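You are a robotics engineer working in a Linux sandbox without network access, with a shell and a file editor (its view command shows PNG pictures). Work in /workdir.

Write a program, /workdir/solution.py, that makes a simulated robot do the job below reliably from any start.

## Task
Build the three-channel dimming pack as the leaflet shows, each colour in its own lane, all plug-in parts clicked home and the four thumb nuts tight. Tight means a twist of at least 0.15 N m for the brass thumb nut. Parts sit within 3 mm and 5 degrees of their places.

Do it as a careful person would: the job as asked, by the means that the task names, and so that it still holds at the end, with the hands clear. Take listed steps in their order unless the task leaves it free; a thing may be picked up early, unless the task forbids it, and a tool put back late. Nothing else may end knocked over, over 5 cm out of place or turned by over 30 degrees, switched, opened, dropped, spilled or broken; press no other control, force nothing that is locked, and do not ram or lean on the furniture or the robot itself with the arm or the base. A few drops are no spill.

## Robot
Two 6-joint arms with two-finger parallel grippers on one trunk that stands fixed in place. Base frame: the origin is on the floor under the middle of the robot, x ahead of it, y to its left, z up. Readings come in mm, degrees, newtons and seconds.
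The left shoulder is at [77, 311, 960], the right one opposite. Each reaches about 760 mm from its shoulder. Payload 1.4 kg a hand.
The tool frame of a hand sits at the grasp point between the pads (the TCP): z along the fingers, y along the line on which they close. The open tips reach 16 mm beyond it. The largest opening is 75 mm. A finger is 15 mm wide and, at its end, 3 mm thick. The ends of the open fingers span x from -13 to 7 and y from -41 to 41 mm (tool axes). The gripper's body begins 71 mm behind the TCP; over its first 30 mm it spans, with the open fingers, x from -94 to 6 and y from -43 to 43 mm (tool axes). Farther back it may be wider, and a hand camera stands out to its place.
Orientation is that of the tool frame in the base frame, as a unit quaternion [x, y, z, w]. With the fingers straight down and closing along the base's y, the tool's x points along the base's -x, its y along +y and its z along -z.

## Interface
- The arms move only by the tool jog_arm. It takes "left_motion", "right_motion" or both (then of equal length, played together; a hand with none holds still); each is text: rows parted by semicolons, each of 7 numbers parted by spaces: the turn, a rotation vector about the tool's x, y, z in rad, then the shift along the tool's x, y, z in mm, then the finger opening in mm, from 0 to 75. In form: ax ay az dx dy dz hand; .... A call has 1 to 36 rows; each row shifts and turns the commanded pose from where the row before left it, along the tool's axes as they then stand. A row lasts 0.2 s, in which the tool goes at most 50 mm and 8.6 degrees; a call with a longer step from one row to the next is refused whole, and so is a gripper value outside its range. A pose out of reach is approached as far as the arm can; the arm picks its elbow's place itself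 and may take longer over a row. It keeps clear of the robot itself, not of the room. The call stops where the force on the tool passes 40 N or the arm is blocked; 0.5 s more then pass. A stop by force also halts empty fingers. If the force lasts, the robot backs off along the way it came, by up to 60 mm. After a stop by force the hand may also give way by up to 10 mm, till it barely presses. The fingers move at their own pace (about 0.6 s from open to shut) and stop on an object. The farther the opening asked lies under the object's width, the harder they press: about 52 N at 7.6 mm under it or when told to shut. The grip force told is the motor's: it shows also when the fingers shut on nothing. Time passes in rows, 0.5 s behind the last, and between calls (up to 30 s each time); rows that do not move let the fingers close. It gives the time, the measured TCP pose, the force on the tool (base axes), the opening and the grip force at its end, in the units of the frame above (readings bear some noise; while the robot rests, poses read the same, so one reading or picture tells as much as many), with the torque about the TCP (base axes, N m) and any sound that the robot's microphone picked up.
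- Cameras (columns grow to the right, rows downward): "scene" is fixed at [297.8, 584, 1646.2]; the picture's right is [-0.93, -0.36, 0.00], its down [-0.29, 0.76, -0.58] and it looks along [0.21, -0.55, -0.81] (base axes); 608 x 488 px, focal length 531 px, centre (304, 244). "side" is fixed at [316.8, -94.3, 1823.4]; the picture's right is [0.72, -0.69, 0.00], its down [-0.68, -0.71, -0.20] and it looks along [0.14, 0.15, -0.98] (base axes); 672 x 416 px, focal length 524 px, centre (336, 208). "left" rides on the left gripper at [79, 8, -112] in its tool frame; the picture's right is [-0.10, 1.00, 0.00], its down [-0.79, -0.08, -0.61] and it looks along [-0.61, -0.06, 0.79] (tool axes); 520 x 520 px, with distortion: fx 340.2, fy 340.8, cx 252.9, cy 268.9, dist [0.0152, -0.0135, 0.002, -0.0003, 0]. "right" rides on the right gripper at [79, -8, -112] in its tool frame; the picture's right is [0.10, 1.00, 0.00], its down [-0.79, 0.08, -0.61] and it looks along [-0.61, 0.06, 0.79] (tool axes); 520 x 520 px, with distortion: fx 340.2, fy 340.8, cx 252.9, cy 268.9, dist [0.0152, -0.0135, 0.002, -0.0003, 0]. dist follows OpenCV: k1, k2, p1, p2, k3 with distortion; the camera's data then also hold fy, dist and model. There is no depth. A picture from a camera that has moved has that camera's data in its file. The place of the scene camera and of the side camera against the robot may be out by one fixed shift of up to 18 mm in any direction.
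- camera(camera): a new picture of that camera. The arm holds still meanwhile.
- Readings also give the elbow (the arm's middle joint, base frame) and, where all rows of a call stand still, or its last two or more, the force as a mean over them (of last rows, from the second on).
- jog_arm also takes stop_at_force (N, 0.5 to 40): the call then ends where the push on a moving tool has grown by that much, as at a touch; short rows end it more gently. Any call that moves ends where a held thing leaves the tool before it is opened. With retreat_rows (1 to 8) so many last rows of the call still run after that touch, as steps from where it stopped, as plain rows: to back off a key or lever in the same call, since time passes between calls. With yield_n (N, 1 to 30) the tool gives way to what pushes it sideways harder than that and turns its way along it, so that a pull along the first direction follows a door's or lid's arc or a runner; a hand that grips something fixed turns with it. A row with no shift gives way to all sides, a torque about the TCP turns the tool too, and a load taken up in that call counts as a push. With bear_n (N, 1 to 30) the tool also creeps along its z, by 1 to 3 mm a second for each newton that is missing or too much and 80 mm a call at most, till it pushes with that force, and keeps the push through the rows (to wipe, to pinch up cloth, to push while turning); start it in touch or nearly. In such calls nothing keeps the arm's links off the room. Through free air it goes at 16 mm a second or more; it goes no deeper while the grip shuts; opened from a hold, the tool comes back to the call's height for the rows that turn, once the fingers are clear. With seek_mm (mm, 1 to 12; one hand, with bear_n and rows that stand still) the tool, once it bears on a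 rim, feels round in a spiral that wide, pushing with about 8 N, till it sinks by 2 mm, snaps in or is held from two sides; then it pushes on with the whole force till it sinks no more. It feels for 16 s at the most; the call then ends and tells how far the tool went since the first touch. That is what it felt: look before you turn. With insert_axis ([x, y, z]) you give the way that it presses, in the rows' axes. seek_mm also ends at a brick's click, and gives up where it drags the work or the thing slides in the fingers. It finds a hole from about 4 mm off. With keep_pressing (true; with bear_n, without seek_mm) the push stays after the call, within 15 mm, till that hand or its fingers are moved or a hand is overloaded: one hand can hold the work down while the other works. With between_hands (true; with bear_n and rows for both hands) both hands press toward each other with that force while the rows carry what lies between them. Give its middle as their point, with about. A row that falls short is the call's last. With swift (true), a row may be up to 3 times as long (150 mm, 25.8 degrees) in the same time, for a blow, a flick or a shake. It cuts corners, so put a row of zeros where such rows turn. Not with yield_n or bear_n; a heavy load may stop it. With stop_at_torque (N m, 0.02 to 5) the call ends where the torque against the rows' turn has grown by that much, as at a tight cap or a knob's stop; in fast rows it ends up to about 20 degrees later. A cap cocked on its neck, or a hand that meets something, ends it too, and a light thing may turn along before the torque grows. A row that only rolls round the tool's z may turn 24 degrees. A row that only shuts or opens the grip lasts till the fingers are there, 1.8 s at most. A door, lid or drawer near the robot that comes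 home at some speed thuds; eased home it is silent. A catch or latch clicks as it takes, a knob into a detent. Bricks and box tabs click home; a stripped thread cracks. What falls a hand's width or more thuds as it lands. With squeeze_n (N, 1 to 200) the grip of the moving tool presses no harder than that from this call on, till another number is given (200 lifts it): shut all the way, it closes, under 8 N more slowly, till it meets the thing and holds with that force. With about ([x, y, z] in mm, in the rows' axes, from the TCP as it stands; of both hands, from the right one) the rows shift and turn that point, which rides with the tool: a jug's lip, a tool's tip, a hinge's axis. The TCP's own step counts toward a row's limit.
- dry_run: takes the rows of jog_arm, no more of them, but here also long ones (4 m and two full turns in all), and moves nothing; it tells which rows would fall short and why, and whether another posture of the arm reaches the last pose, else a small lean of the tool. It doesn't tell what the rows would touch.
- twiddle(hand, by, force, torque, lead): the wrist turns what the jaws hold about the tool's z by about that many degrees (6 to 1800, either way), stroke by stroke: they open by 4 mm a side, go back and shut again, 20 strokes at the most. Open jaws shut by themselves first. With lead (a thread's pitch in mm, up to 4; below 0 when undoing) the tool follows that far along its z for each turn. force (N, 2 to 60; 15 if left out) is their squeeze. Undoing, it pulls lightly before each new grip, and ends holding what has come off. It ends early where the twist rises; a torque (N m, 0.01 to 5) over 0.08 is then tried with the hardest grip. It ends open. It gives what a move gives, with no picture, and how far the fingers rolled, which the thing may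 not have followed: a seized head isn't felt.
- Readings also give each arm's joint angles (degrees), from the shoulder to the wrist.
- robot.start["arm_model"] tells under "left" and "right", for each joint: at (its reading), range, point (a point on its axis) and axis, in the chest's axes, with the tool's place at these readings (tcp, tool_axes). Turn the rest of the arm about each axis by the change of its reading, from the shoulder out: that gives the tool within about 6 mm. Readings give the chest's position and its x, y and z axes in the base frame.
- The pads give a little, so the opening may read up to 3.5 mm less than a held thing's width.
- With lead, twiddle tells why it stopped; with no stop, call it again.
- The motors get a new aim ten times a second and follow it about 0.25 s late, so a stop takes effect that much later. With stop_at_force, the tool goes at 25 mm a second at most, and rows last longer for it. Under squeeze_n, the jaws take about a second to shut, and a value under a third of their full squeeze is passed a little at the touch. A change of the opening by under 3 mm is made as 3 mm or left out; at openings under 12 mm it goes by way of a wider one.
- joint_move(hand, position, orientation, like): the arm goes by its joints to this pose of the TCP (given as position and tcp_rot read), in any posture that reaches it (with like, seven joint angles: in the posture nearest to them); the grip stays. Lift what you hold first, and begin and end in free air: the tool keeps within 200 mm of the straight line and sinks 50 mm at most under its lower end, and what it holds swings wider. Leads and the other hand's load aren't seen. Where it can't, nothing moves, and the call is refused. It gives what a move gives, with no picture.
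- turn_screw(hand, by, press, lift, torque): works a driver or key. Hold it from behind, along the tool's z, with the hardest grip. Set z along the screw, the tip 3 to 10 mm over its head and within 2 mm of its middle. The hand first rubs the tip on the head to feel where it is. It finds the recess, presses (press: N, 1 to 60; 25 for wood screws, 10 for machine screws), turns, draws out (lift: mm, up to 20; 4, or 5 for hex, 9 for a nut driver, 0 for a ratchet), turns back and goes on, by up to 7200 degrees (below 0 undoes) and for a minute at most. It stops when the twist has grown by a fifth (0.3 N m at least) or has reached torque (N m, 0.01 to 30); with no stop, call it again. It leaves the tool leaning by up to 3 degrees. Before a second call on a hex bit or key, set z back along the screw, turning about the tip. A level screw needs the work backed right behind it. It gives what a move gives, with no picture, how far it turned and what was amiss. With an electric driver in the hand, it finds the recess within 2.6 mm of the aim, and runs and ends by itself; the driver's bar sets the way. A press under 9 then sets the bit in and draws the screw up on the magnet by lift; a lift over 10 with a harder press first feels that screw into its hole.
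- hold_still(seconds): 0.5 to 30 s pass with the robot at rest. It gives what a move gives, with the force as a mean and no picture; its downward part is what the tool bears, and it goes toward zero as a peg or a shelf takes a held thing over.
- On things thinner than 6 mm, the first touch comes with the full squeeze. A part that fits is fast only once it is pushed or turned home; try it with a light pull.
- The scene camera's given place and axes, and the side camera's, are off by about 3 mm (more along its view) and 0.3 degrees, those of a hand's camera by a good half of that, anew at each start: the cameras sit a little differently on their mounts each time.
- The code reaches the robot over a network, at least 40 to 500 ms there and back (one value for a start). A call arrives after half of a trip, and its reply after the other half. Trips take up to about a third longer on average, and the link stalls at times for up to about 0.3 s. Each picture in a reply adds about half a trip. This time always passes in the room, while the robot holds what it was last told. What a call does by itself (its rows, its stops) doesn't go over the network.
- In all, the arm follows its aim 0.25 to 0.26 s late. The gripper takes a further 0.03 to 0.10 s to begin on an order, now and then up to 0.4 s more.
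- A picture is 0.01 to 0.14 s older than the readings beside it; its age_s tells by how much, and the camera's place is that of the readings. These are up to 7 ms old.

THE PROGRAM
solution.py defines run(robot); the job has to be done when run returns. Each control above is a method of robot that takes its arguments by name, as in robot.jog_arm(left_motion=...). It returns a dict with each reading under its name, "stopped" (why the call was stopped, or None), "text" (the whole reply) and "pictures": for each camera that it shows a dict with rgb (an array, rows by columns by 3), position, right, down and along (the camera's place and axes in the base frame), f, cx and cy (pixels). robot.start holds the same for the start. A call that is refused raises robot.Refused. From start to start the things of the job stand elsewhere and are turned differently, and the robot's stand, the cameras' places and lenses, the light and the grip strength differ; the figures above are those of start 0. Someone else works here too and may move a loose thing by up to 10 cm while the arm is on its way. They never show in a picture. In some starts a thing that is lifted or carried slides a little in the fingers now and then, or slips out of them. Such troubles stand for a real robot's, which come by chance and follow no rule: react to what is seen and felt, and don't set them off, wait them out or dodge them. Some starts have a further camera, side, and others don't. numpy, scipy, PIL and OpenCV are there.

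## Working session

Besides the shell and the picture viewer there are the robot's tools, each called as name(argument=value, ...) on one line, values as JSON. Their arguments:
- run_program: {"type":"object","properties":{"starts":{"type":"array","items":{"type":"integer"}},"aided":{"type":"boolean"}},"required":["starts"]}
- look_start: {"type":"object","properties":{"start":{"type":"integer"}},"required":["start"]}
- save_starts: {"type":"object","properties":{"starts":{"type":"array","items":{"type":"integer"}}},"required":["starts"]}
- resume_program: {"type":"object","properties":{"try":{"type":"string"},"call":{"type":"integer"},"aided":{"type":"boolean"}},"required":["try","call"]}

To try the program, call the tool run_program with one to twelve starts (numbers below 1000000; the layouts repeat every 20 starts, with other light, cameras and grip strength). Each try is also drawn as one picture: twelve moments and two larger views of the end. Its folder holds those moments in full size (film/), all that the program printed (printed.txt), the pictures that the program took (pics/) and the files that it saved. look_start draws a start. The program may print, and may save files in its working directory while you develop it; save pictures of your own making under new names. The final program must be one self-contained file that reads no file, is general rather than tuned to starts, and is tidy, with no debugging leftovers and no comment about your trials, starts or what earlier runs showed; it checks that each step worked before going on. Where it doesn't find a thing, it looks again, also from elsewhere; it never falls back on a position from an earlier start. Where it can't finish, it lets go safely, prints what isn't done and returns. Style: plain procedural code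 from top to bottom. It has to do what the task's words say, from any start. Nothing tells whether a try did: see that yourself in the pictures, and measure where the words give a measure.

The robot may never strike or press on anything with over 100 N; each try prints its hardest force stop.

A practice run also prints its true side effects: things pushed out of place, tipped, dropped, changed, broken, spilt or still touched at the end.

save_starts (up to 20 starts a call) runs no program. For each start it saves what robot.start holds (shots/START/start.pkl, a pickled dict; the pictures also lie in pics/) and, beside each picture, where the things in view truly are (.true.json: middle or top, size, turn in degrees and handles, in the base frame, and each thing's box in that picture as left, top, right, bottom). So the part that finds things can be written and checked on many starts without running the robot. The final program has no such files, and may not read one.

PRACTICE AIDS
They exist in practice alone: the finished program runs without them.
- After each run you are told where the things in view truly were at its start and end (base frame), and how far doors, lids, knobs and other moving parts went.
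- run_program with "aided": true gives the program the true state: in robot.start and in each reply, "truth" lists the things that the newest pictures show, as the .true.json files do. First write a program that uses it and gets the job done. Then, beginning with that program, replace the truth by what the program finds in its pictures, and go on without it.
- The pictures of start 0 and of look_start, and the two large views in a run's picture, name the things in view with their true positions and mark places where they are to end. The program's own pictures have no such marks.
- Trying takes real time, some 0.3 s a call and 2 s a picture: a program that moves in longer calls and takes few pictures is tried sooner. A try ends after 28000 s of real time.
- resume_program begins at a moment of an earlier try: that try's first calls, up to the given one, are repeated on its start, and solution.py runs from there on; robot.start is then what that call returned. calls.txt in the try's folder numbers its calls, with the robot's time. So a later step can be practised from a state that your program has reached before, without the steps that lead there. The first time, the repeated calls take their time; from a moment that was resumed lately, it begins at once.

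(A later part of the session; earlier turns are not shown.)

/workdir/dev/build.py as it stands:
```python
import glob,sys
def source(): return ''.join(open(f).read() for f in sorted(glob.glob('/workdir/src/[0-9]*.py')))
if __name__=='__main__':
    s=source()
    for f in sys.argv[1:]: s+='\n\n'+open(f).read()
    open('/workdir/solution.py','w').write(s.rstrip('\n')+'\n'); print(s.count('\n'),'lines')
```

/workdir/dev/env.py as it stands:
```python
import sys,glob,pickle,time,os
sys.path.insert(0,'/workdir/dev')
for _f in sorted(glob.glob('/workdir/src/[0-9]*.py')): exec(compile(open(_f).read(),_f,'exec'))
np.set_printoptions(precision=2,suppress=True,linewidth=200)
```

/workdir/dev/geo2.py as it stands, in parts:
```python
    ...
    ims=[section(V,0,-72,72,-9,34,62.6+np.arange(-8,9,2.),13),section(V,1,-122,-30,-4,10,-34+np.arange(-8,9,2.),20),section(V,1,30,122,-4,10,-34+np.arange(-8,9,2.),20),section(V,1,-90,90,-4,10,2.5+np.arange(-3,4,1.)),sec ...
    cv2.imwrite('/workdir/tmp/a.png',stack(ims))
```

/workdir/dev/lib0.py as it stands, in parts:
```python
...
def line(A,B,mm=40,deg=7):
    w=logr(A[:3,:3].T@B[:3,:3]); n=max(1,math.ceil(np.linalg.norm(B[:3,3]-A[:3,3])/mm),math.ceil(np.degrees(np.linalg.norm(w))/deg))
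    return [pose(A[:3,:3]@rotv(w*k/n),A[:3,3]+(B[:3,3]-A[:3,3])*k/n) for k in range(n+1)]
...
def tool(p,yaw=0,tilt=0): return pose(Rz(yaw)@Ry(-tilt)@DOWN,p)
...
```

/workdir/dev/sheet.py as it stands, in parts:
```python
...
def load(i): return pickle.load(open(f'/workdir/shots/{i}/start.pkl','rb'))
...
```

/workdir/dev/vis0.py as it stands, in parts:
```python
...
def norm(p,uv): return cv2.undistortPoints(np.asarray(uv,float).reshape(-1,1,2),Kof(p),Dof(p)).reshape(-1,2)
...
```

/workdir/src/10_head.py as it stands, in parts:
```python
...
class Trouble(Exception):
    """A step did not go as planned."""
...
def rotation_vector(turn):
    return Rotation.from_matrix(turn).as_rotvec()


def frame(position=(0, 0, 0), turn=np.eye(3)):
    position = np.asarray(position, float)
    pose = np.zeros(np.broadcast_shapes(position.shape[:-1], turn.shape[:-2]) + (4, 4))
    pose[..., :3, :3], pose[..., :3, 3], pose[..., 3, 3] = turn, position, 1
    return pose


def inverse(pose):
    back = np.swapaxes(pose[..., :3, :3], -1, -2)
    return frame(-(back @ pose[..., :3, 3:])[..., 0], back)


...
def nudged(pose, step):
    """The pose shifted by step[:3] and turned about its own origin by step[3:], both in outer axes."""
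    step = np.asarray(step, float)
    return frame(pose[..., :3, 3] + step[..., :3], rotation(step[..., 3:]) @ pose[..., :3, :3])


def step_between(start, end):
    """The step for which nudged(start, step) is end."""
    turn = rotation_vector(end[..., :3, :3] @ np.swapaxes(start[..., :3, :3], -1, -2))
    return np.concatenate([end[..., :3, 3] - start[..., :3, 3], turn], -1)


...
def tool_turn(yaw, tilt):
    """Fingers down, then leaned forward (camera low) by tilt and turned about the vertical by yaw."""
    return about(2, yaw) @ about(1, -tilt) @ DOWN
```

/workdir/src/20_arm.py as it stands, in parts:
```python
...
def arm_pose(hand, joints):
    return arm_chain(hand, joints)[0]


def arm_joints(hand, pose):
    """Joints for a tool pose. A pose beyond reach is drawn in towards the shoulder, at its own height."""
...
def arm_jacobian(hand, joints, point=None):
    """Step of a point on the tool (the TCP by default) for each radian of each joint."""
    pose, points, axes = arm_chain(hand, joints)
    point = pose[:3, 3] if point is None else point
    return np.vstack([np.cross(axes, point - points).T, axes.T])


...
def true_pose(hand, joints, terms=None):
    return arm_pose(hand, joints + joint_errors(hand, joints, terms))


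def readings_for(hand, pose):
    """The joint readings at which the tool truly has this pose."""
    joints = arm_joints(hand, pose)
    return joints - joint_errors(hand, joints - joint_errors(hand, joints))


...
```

```bash
cd /workdir/src && cat > 30_motion.py <<'EOF'
# ---------------------------------------------------------------------------------------------------- moving

def reading(hand, name):
    return state['reply'][f'{hand}_{name}']


def read_pose(hand):
    return frame(reading(hand, 'position'), Rotation.from_quat(reading(hand, 'tcp_rot')).as_matrix())


def read_joints(hand):
    return arm_joints(hand, read_pose(hand))


def tool_pose(hand):
    return true_pose(hand, read_joints(hand))


def heard(sound):
    return sound in state['reply']['text'].lower()


def play(hand, aims, gaps=None, **options):
    """Commands one joint aim a row. Tells whether the rows ran through."""
    arm = state[hand]
    gaps = [arm['gap']] * len(aims) if gaps is None else gaps
    poses = arm_pose(hand, np.vstack([arm['aim'], np.clip(aims, JOINT_LOW + DEG / 2, JOINT_HIGH - DEG / 2)]))
    steps = inverse(poses[:-1]) @ poses[1:]
    rows = [' '.join(f'{value:.5f}' for value in (*rotation_vector(step[:3, :3]), *step[:3, 3], gap))
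            for step, gap in zip(steps, gaps)]
    for first in range(0, len(rows), 36):
        state['reply'] = state['robot'].jog_arm(**{hand + '_motion': '; '.join(rows[first:first + 36])}, **options)
        if state['reply']['stopped']:
            arm.update(aim=read_joints(hand), gap=gaps[first], anchored=False)
            return False
    arm.update(aim=arm_joints(hand, poses[-1]), gap=gaps[-1])
    return True


def paced(hand, corners, pace=1.):
    """Rows through joint aims, eased in and out, at a share of the top speed."""
    corners = np.array(corners)
    fine = np.vstack([np.linspace(a, b, 12, endpoint=False) for a, b in zip(corners, corners[1:])] + [corners[-1]])
    poses = arm_pose(hand, fine)
    steps = step_between(poses[:-1], poses[1:])
    effort = np.maximum(np.linalg.norm(steps[:, :3], axis=1) / 46, np.linalg.norm(steps[:, 3:], axis=1) / (8 * DEG))
    clock = np.r_[0, np.cumsum(effort / pace + 1e-9)]
    speeds = np.ones(math.ceil(clock[-1] + 1))
    speeds[[0, -1]] = .5
    marks = np.cumsum(speeds) / speeds.sum() * clock[-1]
    return np.column_stack([np.interp(marks, clock, column) for column in fine.T])


def straight(hand, start, end):
    """Joint readings along a straight line of the tool."""
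    step = step_between(start, end)
    count = math.ceil(max(np.linalg.norm(step[:3]) / 12, np.linalg.norm(step[3:]) / (4 * DEG), 1))
    return readings_for(hand, nudged(start, np.linspace(0, 1, count + 1)[1:, None] * step))


def follow(hand, corners, pace=1., gap=None):
    """Takes the arm through joint readings, aiming past them by its droop and friction."""
    arm = state[hand]
    corners = np.vstack([read_joints(hand), corners])
    drag, aims = arm['aim'] - corners[0] - arm['droop'], [arm['aim']]
    for before, after in zip(corners, corners[1:]):
        share = np.minimum(np.abs(after - before) / (.15 * DEG), 1)
        drag = (1 - share) * np.clip(drag, -FRICTION, FRICTION) + share * FRICTION * np.sign(after - before)
        aims.append(after + arm['droop'] + drag)
    rows = paced(hand, aims, pace)
    if not play(hand, rows, None if gap is None else [gap] * len(rows)):
        raise Trouble(f'the {hand} arm was stopped: {state["reply"]["stopped"]}')
    arm['droop'] = arm['droop'] + .5 * np.clip(corners[-1] - read_joints(hand), -DEG, DEG)


def anchor(hand):
    """Makes the commanded pose known, in free air."""
    joints = np.clip(read_joints(hand) + state[hand]['droop'], JOINT_LOW + 2 * DEG, JOINT_HIGH - 2 * DEG)
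    pose = arm_pose(hand, joints)
    state['reply'] = state['robot'].joint_move(hand=hand, position=pose[:3, 3].tolist(), like=reading(hand, 'joint angles'),
                                               orientation=Rotation.from_matrix(pose[:3, :3]).as_quat().tolist())
    state[hand].update(aim=joints, anchored=True)


def set_gap(hand, gap, **options):
    """Moves the fingers and gives the opening that they reach."""
    play(hand, [state[hand]['aim']], [float(np.clip(gap, 0, 75))], **options)
    return reading(hand, 'finger_gap')


EOF
cd /workdir; cat > dev/x1.py <<'EOF'
import pickle
np.set_printoptions(precision=2,suppress=True,linewidth=200)
def run(robot):
    state.update(robot=robot,reply=robot.start)
    for h in HANDS: state[h]=dict(terms=np.zeros(18),droop=np.zeros(6),gap=75.)
    h='left'; anchor(h); print('lag',(state[h]['aim']-read_joints(h))/DEG)
    rng=np.random.default_rng(0); L=[]
    def log(tag,q):
        L.append((tag,q,state[h]['aim'].copy(),read_joints(h)))
    for P in (frame([330,250,860],tool_turn(0,0)),frame([560,200,860],tool_turn(0,40*DEG))):
        follow(h,[readings_for(h,P)]); 
        for k in range(25):
            G=nudged(P,np.r_[rng.normal(size=3)*15,rng.normal(size=3)*.03]); q=readings_for(h,G)
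            follow(h,[q]); log('big',q)
            for j in range(3):
                follow(h,[q]); log('fix%d'%j,q)
    pickle.dump(L,open('log.pkl','wb'))
    for tag in ('big','fix0','fix1','fix2'):
        E=np.array([np.r_[np.linalg.norm(step_between(arm_pose(h,q),arm_pose(h,r))[:3]),(r-q)/DEG] for t,q,a,r in L if t==tag]); print(tag,np.sqrt((E**2).mean(0)),np.median(E[:,0]))
    print(state[h]['droop']/DEG, state['reply']['clock']); print(state['reply']['text'])
EOF
python3 dev/build.py dev/x1.py
```

```text
304 lines
```

run_program(starts=[0,3])

```text
start 0: the program ran to its end; ended at 201 s after 203 calls; force stops 0; side effects: none; picture: runs/008_start0/film.png
truly, at the start (base frame, mm): black face plate middle [626.0, -253.0, 778.0], turned -90.0 degrees; white outlet module middle [659.0, 323.0, 767.0], turned -90.0 degrees; white outlet module middle [659.0, 253.0, 767.0], turned -90.0 degrees; white outlet module middle [659.0, 183.0, 767.0], turned -90.0 degrees; yellow fuse middle [438.0, 337.0, 757.0], turned -103.0 degrees; yellow fuse middle [575.0, 227.0, 757.0], turned -4.0 degrees; yellow fuse middle [558.0, 192.0, 757.0], turned -33.0 degrees; red dimmer module middle [524.0, 253.0, 774.0], turned -90.0 degrees; green dimmer module middle [477.0, 67.0, 766.0], turned -111.0 degrees; blue dimmer module middle [577.0, 336.0, 766.0], turned 30.0 degrees; brass thumb nut middle [465.0, 394.0, 752.0], turned 0.0 degrees; brass thumb nut middle [396.0, 158.0, 757.0], turned 123.0 degrees; brass thumb nut middle [484.0, 193.0, 757.0], turned -63.0 degrees; brass thumb nut middle [382.0, 202.0, 746.0], turned -27.0 degrees; red lamp lens middle [494.0, -311.0, 758.0], turned 68.0 degrees; green lamp lens middle [426.0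, -346.0, 758.0], turned -166.0 degrees
truly, at the end (base frame, mm): black face plate middle [626.0, -253.0, 778.0], turned -90.0 degrees; white outlet module middle [659.0, 323.0, 767.0], turned -90.0 degrees; white outlet module middle [659.0, 253.0, 767.0], turned -90.0 degrees; white outlet module middle [659.0, 183.0, 767.0], turned -90.0 degrees; yellow fuse middle [438.0, 337.0, 757.0], turned -103.0 degrees; yellow fuse middle [575.0, 227.0, 757.0], turned -4.0 degrees; yellow fuse middle [558.0, 192.0, 757.0], turned -33.0 degrees; red dimmer module middle [524.0, 253.0, 774.0], turned -90.0 degrees; green dimmer module middle [477.0, 67.0, 766.0], turned -111.0 degrees; blue dimmer module middle [577.0, 336.0, 766.0], turned 30.0 degrees; brass thumb nut middle [465.0, 394.0, 752.0], turned 0.0 degrees; brass thumb nut middle [396.0, 158.0, 757.0], turned 123.0 degrees; brass thumb nut middle [484.0, 193.0, 757.0], turned -63.0 degrees; brass thumb nut middle [382.0, 202.0, 746.0], turned -27.0 degrees; red lamp lens middle [494.0, -311.0, 758.0], turned 68.0 degrees; green lamp lens middle [426.0, -346.0, 758.0], turned -166.0 degrees
lag [ 0.04 -0.02  0.03 -0.   -0.   -0.04]
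big [1.72 0.14 0.22 0.3  0.29 0.18 0.22] 1.527297545563659
fix0 [1.45 0.12 0.18 0.22 0.26 0.21 0.21] 1.053282219403597
fix1 [1.86 0.12 0.17 0.26 0.25 0.18 0.17] 1.3715184284066653
fix2 [1.56 0.11 0.2  0.27 0.34 0.17 0.2 ] 1.3902360746113822
[ 0.13 -0.1  -0.68  0.78 -0.24 -0.2 ] 200.8
clock: 200.8
left_position: [545.6, 209.6, 856.3]
left_tcp_rot: [-0.01, 0.933, 0.009, 0.361]
left_wrist_force: [-5.8, 1.8, -0.9]
left_torque: [-0.04, -0.06, -0.07]
left_finger_gap: 75.0
left_grasp_force: 0.0
left_joint angles: [13.0, 29.3, 0.0, 104.2, 5.2, 100.1, 10.5]
left_elbow: [205.0, 265.9, 1189.9]
right_position: [310.7, -124.5, 971.9]
right_tcp_rot: [-0.002, 1.0, -0.002, 0.003]
right_wrist_force: [0.1, -0.6, 0.2]
right_torque: [0.04, -0.01, 0.01]
right_finger_gap: 75.0
right_grasp_force: 0.1
right_joint angles: [31.0, 15.5, 0.0, 88.7, 75.7, 90.3, 30.8]
right_elbow: [138.1, -253.0, 1214.0]
left joints allow a turn about the tool's z of: [130.0, -110.0]
chest position: [0.1, 0.2, 960.2]
chest axes: [[1.0, 0.0, 0.0], [0.0, 1.0, 0.0], [0.0, 0.0, 1.0]]

start 3: the program ran to its end; ended at 204 s after 203 calls; force stops 0; side effects: none; picture: runs/008_start3/film.png
truly, at the start (base frame, mm): black face plate middle [576.0, -353.0, 778.0], turned -90.0 degrees; white outlet module middle [569.0, 231.0, 767.0], turned -160.0 degrees; white outlet module middle [480.0, 186.0, 767.0], turned -167.0 degrees; white outlet module middle [593.0, 74.0, 767.0], turned -170.0 degrees; yellow fuse middle [397.0, 223.0, 757.0], turned 36.0 degrees; yellow fuse middle [560.0, 127.0, 757.0], turned -76.0 degrees; yellow fuse middle [562.0, 185.0, 757.0], turned -108.0 degrees; red dimmer module middle [495.0, 103.0, 766.0], turned -60.0 degrees; green dimmer module middle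 [424.0, -48.0, 766.0], turned -40.0 degrees; blue dimmer module middle [307.0, 286.0, 763.0], turned 56.0 degrees; brass thumb nut middle [457.0, 245.0, 757.0], turned 176.0 degrees; brass thumb nut middle [347.0, 86.0, 757.0], turned 119.0 degrees; brass thumb nut middle [451.0, 11.0, 757.0], turned 40.0 degrees; brass thumb nut middle [330.0, 3.0, 746.0], turned -178.0 degrees; red lamp lens middle [375.0, -379.0, 758.0], turned -163.0 degrees; green lamp lens middle [420.0, -444.0, 758.0], turned 52.0 degrees
truly, at the end (base frame, mm): black face plate middle [576.0, -353.0, 778.0], turned -90.0 degrees; white outlet module middle [569.0, 231.0, 767.0], turned -160.0 degrees; white outlet module middle [480.0, 186.0, 767.0], turned -167.0 degrees; white outlet module middle [593.0, 74.0, 767.0], turned -170.0 degrees; yellow fuse middle [397.0, 223.0, 757.0], turned 36.0 degrees; yellow fuse middle [560.0, 127.0, 757.0], turned -76.0 degrees; yellow fuse middle [562.0, 185.0, 757.0], turned -108.0 degrees; red dimmer module middle [495.0, 103.0, 766.0], turned -60.0 degrees; green dimmer module middle [424.0, -48.0, 766.0], turned -40.0 degrees; blue dimmer module middle [307.0, 286.0, 763.0], turned 56.0 degrees; brass thumb nut middle [457.0, 245.0, 757.0], turned 176.0 degrees; brass thumb nut middle [347.0, 86.0, 757.0], turned 119.0 degrees; brass thumb nut middle [451.0, 11.0, 757.0], turned 40.0 degrees; brass thumb nut middle [330.0, 3.0, 746.0], turned -178.0 degrees; red lamp lens middle [375.0, -379.0, 758.0], turned -163.0 degrees; green lamp lens middle [420.0, -444.0, 758.0], turned 52.0 degrees
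lag [ 0.06  0.04 -0.05  0.05 -0.11 -0.06]
big [2.05 0.17 0.25 0.31 0.31 0.16 0.27] 1.6762300708802012
fix0 [1.88 0.12 0.19 0.24 0.3  0.17 0.26] 1.4201905494568765
fix1 [1.6  0.14 0.2  0.21 0.27 0.19 0.23] 1.2734490546824169
fix2 [1.55 0.13 0.14 0.23 0.3  0.19 0.23] 1.0892018375621304
[ 0.16  0.01 -0.19  0.23  0.09  0.15] 204.5
clock: 204.5
left_position: [544.9, 207.2, 855.4]
left_tcp_rot: [-0.009, 0.934, 0.009, 0.357]
left_wrist_force: [-7.1, 2.8, -1.4]
left_torque: [0.01, -0.06, -0.11]
left_finger_gap: 75.0
left_grasp_force: 0.0
left_joint angles: [13.3, 29.6, 0.0, 103.8, 5.8, 100.2, 10.6]
left_elbow: [205.9, 265.0, 1189.7]
right_position: [315.0, -234.5, 1001.1]
right_tcp_rot: [0.0, 1.0, 0.001, -0.008]
right_wrist_force: [-0.5, 0.3, 0.8]
right_torque: [0.0, 0.0, 0.01]
right_finger_gap: 75.0
right_grasp_force: 0.0
right_joint angles: [12.2, 8.3, 0.0, 91.1, 81.5, 89.7, 12.2]
right_elbow: [117.1, -288.1, 1221.0]
left joints allow a turn about the tool's z of: [130.0, -110.0]
chest position: [0.1, 0.1, 959.8]
chest axes: [[1.0, 0.0, 0.0], [0.0, 1.0, 0.0], [0.0, 0.0, 1.0]]
```

```bash
cd /workdir/dev; cat > plot.py <<'EOF'
import numpy as np,cv2
def panel(series,title='',size=(420,330),xr=None,yr=None):
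    W,H=size; im=np.full((H,W,3),255,np.uint8)
    X=np.concatenate([s[0] for s in series]);Y=np.concatenate([s[1] for s in series])
    xr=xr or (X.min(),X.max()+1e-9); yr=yr or (Y.min(),Y.max()+1e-9)
    f=lambda x,y:(int(30+(x-xr[0])/(xr[1]-xr[0])*(W-40)),int(H-20-(y-yr[0])/(yr[1]-yr[0])*(H-40)))
    cv2.line(im,f(xr[0],0),f(xr[1],0),(200,200,200));cv2.line(im,f(0,yr[0]),f(0,yr[1]),(200,200,200))
    cols=[(200,0,0),(0,0,220),(0,150,0),(0,0,0),(200,0,200),(0,160,200)]
    for k,s in enumerate(series):
        pts=[f(x,y) for x,y in zip(s[0],s[1])]
        for p in pts: cv2.circle(im,p,2,cols[k%6],-1)
        if len(s)>2: cv2.polylines(im,[np.array(pts)],False,cols[k%6])
    cv2.putText(im,f'{title} x[{xr[0]:.2f},{xr[1]:.2f}] y[{yr[0]:.2f},{yr[1]:.2f}]',(5,12),0,.42,(0,0,0)); return im
def grid(ims,cols,out='/workdir/tmp/a.png'):
    H=max(i.shape[0] for i in ims);W=max(i.shape[1] for i in ims)
    ims=[cv2.copyMakeBorder(i,0,H-i.shape[0],0,W-i.shape[1],0) for i in ims]
    while len(ims)%cols: ims.append(np.zeros_like(ims[0]))
    cv2.imwrite(out,np.vstack([np.hstack(ims[i:i+cols]) for i in range(0,len(ims),cols)]))
EOF
cat > t4.py <<'EOF'
from env import *
from plot import *
L=pickle.load(open('/workdir/runs/008_start0/log.pkl','rb'))
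A=np.array([l[2] for l in L])/DEG;Q=np.array([l[3] for l in L])/DEG
ims=[]
for j in range(6):
    s=[]
    for sl in(slice(1,100),slice(101,200)):
        i=np.arange(200)[sl]; s.append((np.clip(Q[i,j]-Q[i-1,j],-1.5,1.5),A[i,j]-Q[i,j]))
    ims.append(panel(s,f'J{j+1} lag vs move',xr=(-1.6,1.6),yr=(-1.3,1.3)))
for j in range(6):
    s=[]
    for sl in(slice(1,100),slice(101,200)):
        i=np.arange(200)[sl]; s.append((np.clip(A[i,j]-Q[i-1,j],-2,2),np.clip(Q[i,j]-Q[i-1,j],-2,2)))
    ims.append(panel(s,f'J{j+1} move vs pull',xr=(-2,2),yr=(-2,2)))
grid(ims,3)
EOF
python3 t4.py
```

```text
(no output)
```

View /workdir/tmp/a.png

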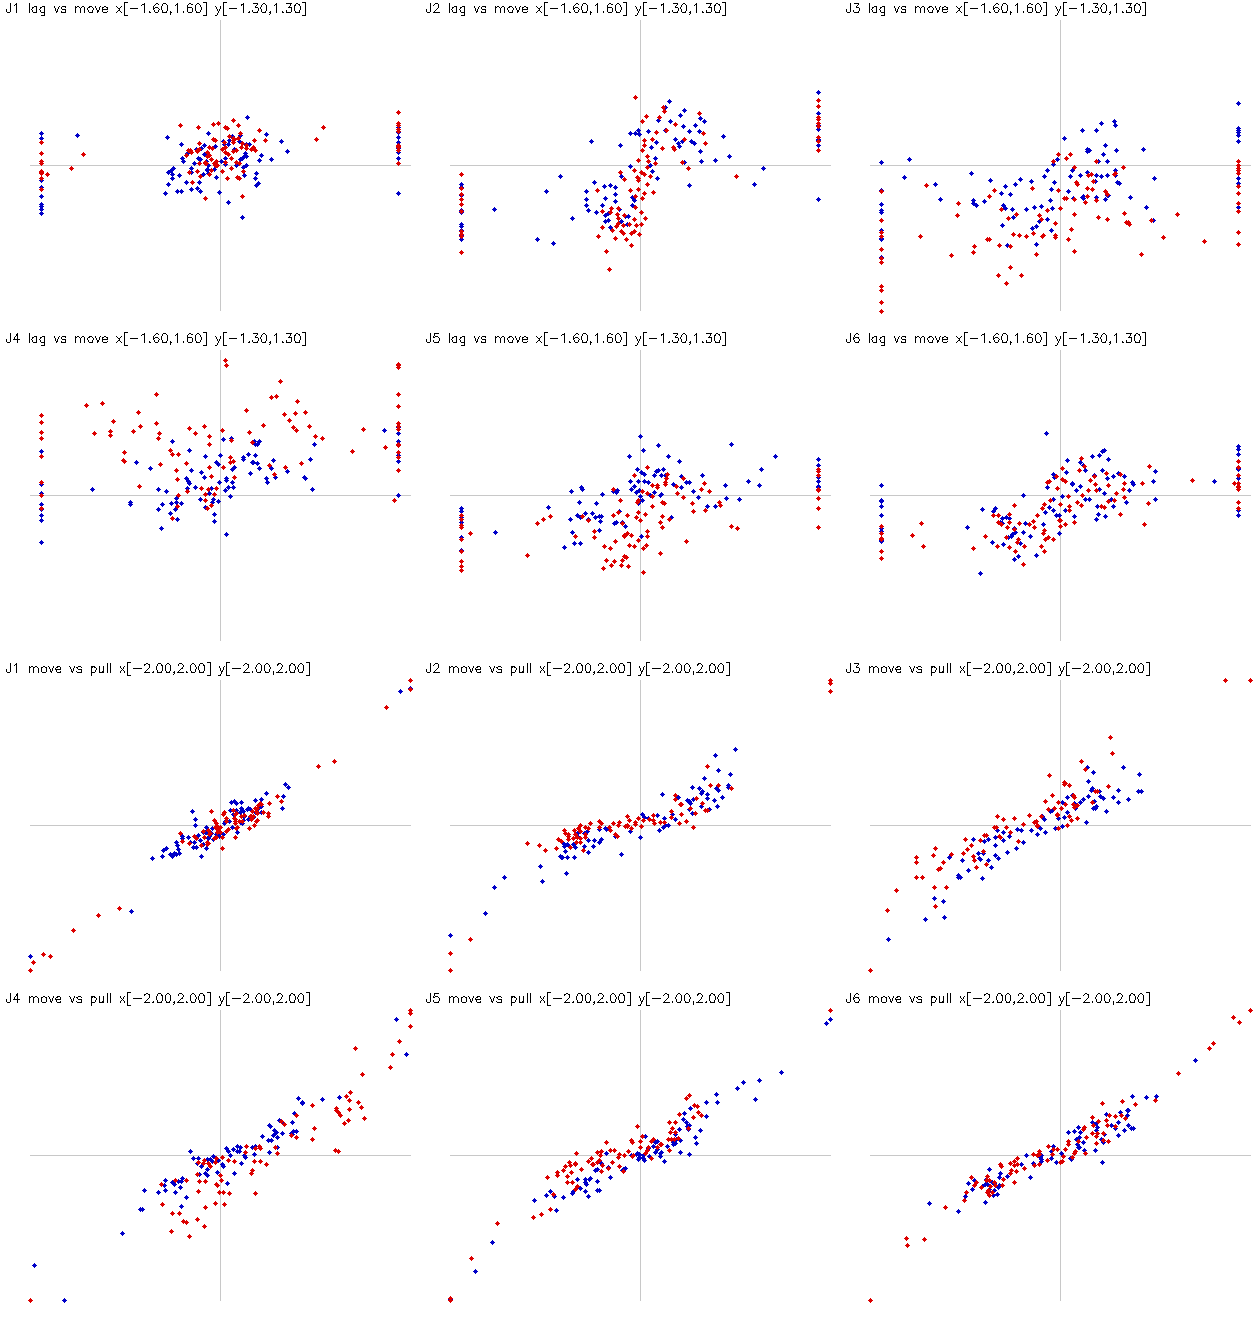

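```bash
cd /workdir; cat > dev/x1.py <<'EOF'
import pickle
np.set_printoptions(precision=2,suppress=True,linewidth=200)
def run(robot):
    state.update(robot=robot,reply=robot.start)
    for h in HANDS: state[h]=dict(terms=np.zeros(18),droop=np.zeros(6),gap=75.)
    h='left'; anchor(h)
    rng=np.random.default_rng(0); L=[]
    def log(tag):
        r=state['reply']; L.append((tag,state[h]['aim'].copy(),read_joints(h),np.r_[r.get('left_mean force',r['left_wrist_force']),np.array(r['left_torque'])*1000],r['clock']))
    P=frame([400,250,860],tool_turn(0,10*DEG))
    follow(h,[readings_for(h,P)])
    for k in range(12):
        G=nudged(P,np.r_[rng.normal(size=3)*15,rng.normal(size=3)*.03]); q=readings_for(h,G)
        play(h,paced(h,[state[h]['aim'],q])); log('big')
        for j in range(2): state['reply']=robot.hold_still(seconds=.5); log('hold')
        for j in range(2): play(h,[state[h]['aim']]); log('zero')
    for d in ([.5,0,0],[-.5,0,0],[0,.5,0],[0,-.5,0],[0,0,.5],[0,0,-.5]):
        for k in range(16):
            play(h,[arm_joints(h,nudged(arm_pose(h,state[h]['aim']),d+[0,0,0]))]); log('step')
    pickle.dump(L,open('log.pkl','wb'))
EOF
python3 dev/build.py dev/x1.py
```

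```text
304 lines
```

run_program(starts=[0])

```text
start 0: the program ran to its end; ended at 132 s after 158 calls; force stops 0; side effects: none; picture: runs/009_start0/film.png
truly, at the start (base frame, mm): black face plate middle [626.0, -253.0, 778.0], turned -90.0 degrees; white outlet module middle [659.0, 323.0, 767.0], turned -90.0 degrees; white outlet module middle [659.0, 253.0, 767.0], turned -90.0 degrees; white outlet module middle [659.0, 183.0, 767.0], turned -90.0 degrees; yellow fuse middle [438.0, 337.0, 757.0], turned -103.0 degrees; yellow fuse middle [575.0, 227.0, 757.0], turned -4.0 degrees; yellow fuse middle [558.0, 192.0, 757.0], turned -33.0 degrees; red dimmer module middle [524.0, 253.0, 774.0], turned -90.0 degrees; green dimmer module middle [477.0, 67.0, 766.0], turned -111.0 degrees; blue dimmer module middle [577.0, 336.0, 766.0], turned 30.0 degrees; brass thumb nut middle [465.0, 394.0, 752.0], turned 0.0 degrees; brass thumb nut middle [396.0, 158.0, 757.0], turned 123.0 degrees; brass thumb nut middle [484.0, 193.0, 757.0], turned -63.0 degrees; brass thumb nut middle [382.0, 202.0, 746.0], turned -27.0 degrees; red lamp lens middle [494.0, -311.0, 758.0], turned 68.0 degrees; green lamp lens middle [426.0, -346.0, 758.0], turned -166.0 degrees
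truly, at the end (base frame, mm): black face plate middle [626.0, -253.0, 778.0], turned -90.0 degrees; white outlet module middle [659.0, 323.0, 767.0], turned -90.0 degrees; white outlet module middle [659.0, 253.0, 767.0], turned -90.0 degrees; white outlet module middle [659.0, 183.0, 767.0], turned -90.0 degrees; yellow fuse middle [438.0, 337.0, 757.0], turned -103.0 degrees; yellow fuse middle [575.0, 227.0, 757.0], turned -4.0 degrees; yellow fuse middle [558.0, 192.0, 757.0], turned -33.0 degrees; red dimmer module middle [524.0, 253.0, 774.0], turned -90.0 degrees; green dimmer module middle [477.0, 67.0, 766.0], turned -111.0 degrees; blue dimmer module middle [577.0, 336.0, 766.0], turned 30.0 degrees; brass thumb nut middle [465.0, 394.0, 752.0], turned 0.0 degrees; brass thumb nut middle [396.0, 158.0, 757.0], turned 123.0 degrees; brass thumb nut middle [484.0, 193.0, 757.0], turned -63.0 degrees; brass thumb nut middle [382.0, 202.0, 746.0], turned -27.0 degrees; red lamp lens middle [494.0, -311.0, 758.0], turned 68.0 degrees; green lamp lens middle [426.0, -346.0, 758.0], turned -166.0 degrees
```

```bash
cd /workdir/dev; cat > t4.py <<'EOF'
from env import *
from plot import *
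L=pickle.load(open('/workdir/runs/009_start0/log.pkl','rb')); h='left'
for t,a,q,F,c in L[:25]: print(t,c,step_between(arm_pose(h,q),arm_pose(h,a))[:3],(a-q)/DEG,arm_jacobian(h,q).T@F/STIFFNESS/DEG)
A=np.array([l[1] for l in L[60:]]);Q=np.array([l[2] for l in L[60:]]); n=np.arange(len(A))
TA,TQ=arm_pose(h,A),arm_pose(h,Q)
ims=[panel([(n,TA[:,j,3]-TA[0,j,3],1),(n,TQ[:,j,3]-TA[0,j,3],1)],'xyz'[j]) for j in range(3)]
ims+=[panel([(n,(A[:,j]-A[0,j])/DEG,1),(n,(Q[:,j]-A[0,j])/DEG,1)],f'J{j+1}') for j in range(6)]
grid(ims,3)
EOF
python3 t4.py
```

```text
big 3.9 [ 2.89 -1.58  3.21] [-0.24 -0.24 -0.45  0.    0.15  0.24] [ 0.11  0.29  0.14 -0.54  0.34 -0.32]
hold 4.9 [ 2.89 -1.58  3.31] [-0.24 -0.25 -0.46  0.02  0.15  0.24] [ 0.07  0.26  0.25  0.4   0.37 -0.34]
hold 6.1 [ 2.79 -1.58  3.31] [-0.24 -0.27 -0.44  0.01  0.15  0.24] [ 0.12  0.23  0.18  0.06  0.42 -0.11]
zero 6.8 [ 2.79 -1.58  3.21] [-0.24 -0.26 -0.42 -0.01  0.15  0.24] [ 0.08  0.21  0.14 -0.21  0.54 -0.23]
zero 7.6 [ 2.79 -1.58  3.21] [-0.24 -0.26 -0.42 -0.01  0.15  0.24] [-0.    0.21  0.16  0.08  0.11 -0.2 ]
big 8.6 [ 1.76 -1.19 -0.76] [-0.17  0.3  -0.25 -0.22  0.07  0.2 ] [-0.09  0.19  0.57  3.23 -0.13  0.36]
hold 9.6 [ 1.76 -1.09 -0.86] [-0.1   0.39 -0.36 -0.09 -0.07  0.14] [-0.11  0.17  0.54  3.08 -0.22  0.21]
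hold 10.7 [ 1.66 -1.09 -0.86] [-0.1   0.37 -0.33 -0.1  -0.07  0.14] [-0.02  0.16  0.56  3.19 -0.1   0.34]
zero 11.4 [ 1.66 -1.09 -0.86] [-0.1   0.37 -0.33 -0.1  -0.07  0.14] [-0.16  0.05  0.35  2.28 -0.76  0.33]
zero 12.2 [ 1.66 -1.09 -0.86] [-0.1   0.37 -0.33 -0.1  -0.07  0.14] [-0.08  0.21  0.53  2.71 -0.29  0.15]
big 13.4 [ 0.02 -1.48 -0.39] [-0.32 -0.12  0.26 -0.39  0.17  0.33] [ 0.34 -0.45 -1.29 -6.36  1.53 -0.52]
hold 14.4 [ 0.12 -1.58 -0.29] [-0.34 -0.2   0.34 -0.51  0.19  0.35] [ 0.17 -0.11 -0.49 -2.68  0.49 -0.19]
hold 15.5 [ 0.22 -1.58 -0.29] [-0.34 -0.18  0.31 -0.5   0.19  0.35] [ 0.14 -0.13 -0.51 -2.9   0.54 -0.25]
zero 16.2 [ 0.22 -1.48 -0.29] [-0.32 -0.18  0.32 -0.5   0.19  0.33] [ 0.15 -0.03 -0.38 -2.23  0.75 -0.36]
zero 17.0 [ 0.22 -1.48 -0.29] [-0.32 -0.18  0.32 -0.5   0.19  0.33] [ 0.11 -0.11 -0.52 -2.92  0.34 -0.2 ]
big 18.1 [ 1.27  1.14 -1.63] [ 0.06  0.59 -0.42  0.08  0.28 -0.14] [ 0.01  0.38  0.71  2.88 -0.18  0.35]
hold 19.2 [ 1.17  1.24 -1.63] [ 0.07  0.57 -0.39  0.07  0.28 -0.15] [-0.08  0.17  0.52  2.85 -0.61  0.26]
hold 20.2 [ 1.17  1.24 -1.63] [ 0.07  0.57 -0.39  0.07  0.28 -0.15] [-0.09  0.16  0.48  2.39 -0.42  0.24]
zero 21.0 [ 1.17  1.24 -1.63] [ 0.07  0.57 -0.39  0.07  0.28 -0.15] [-0.07  0.13  0.49  2.86 -0.35  0.26]
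zero 21.8 [ 1.17  1.24 -1.63] [ 0.08  0.66 -0.52  0.23  0.27 -0.15] [-0.09  0.22  0.54  2.64 -0.64  0.28]
big 22.7 [ 2.05 -1.59 -1.15] [-0.14  0.34 -0.2  -0.39 -0.11  0.21] [-0.05  0.11  0.7   4.63  0.23 -0.31]
hold 23.8 [ 1.95 -1.69 -1.15] [-0.09  0.31 -0.15 -0.42 -0.22  0.29] [-0.    0.23  0.61  3.38  0.08 -0.21]
hold 24.8 [ 1.95 -1.59 -1.15] [-0.08  0.3  -0.15 -0.42 -0.22  0.27] [-0.06  0.18  0.53  2.97  0.09 -0.43]
zero 25.6 [ 1.95 -1.59 -1.25] [-0.08  0.31 -0.13 -0.44 -0.22  0.27] [ 0.09  0.18  0.49  2.72  0.46 -0.29]
zero 26.4 [ 1.85 -1.59 -1.25] [-0.08  0.29 -0.11 -0.45 -0.22  0.27] [-0.1   0.2   0.52  2.78 -0.11 -0.32]
```

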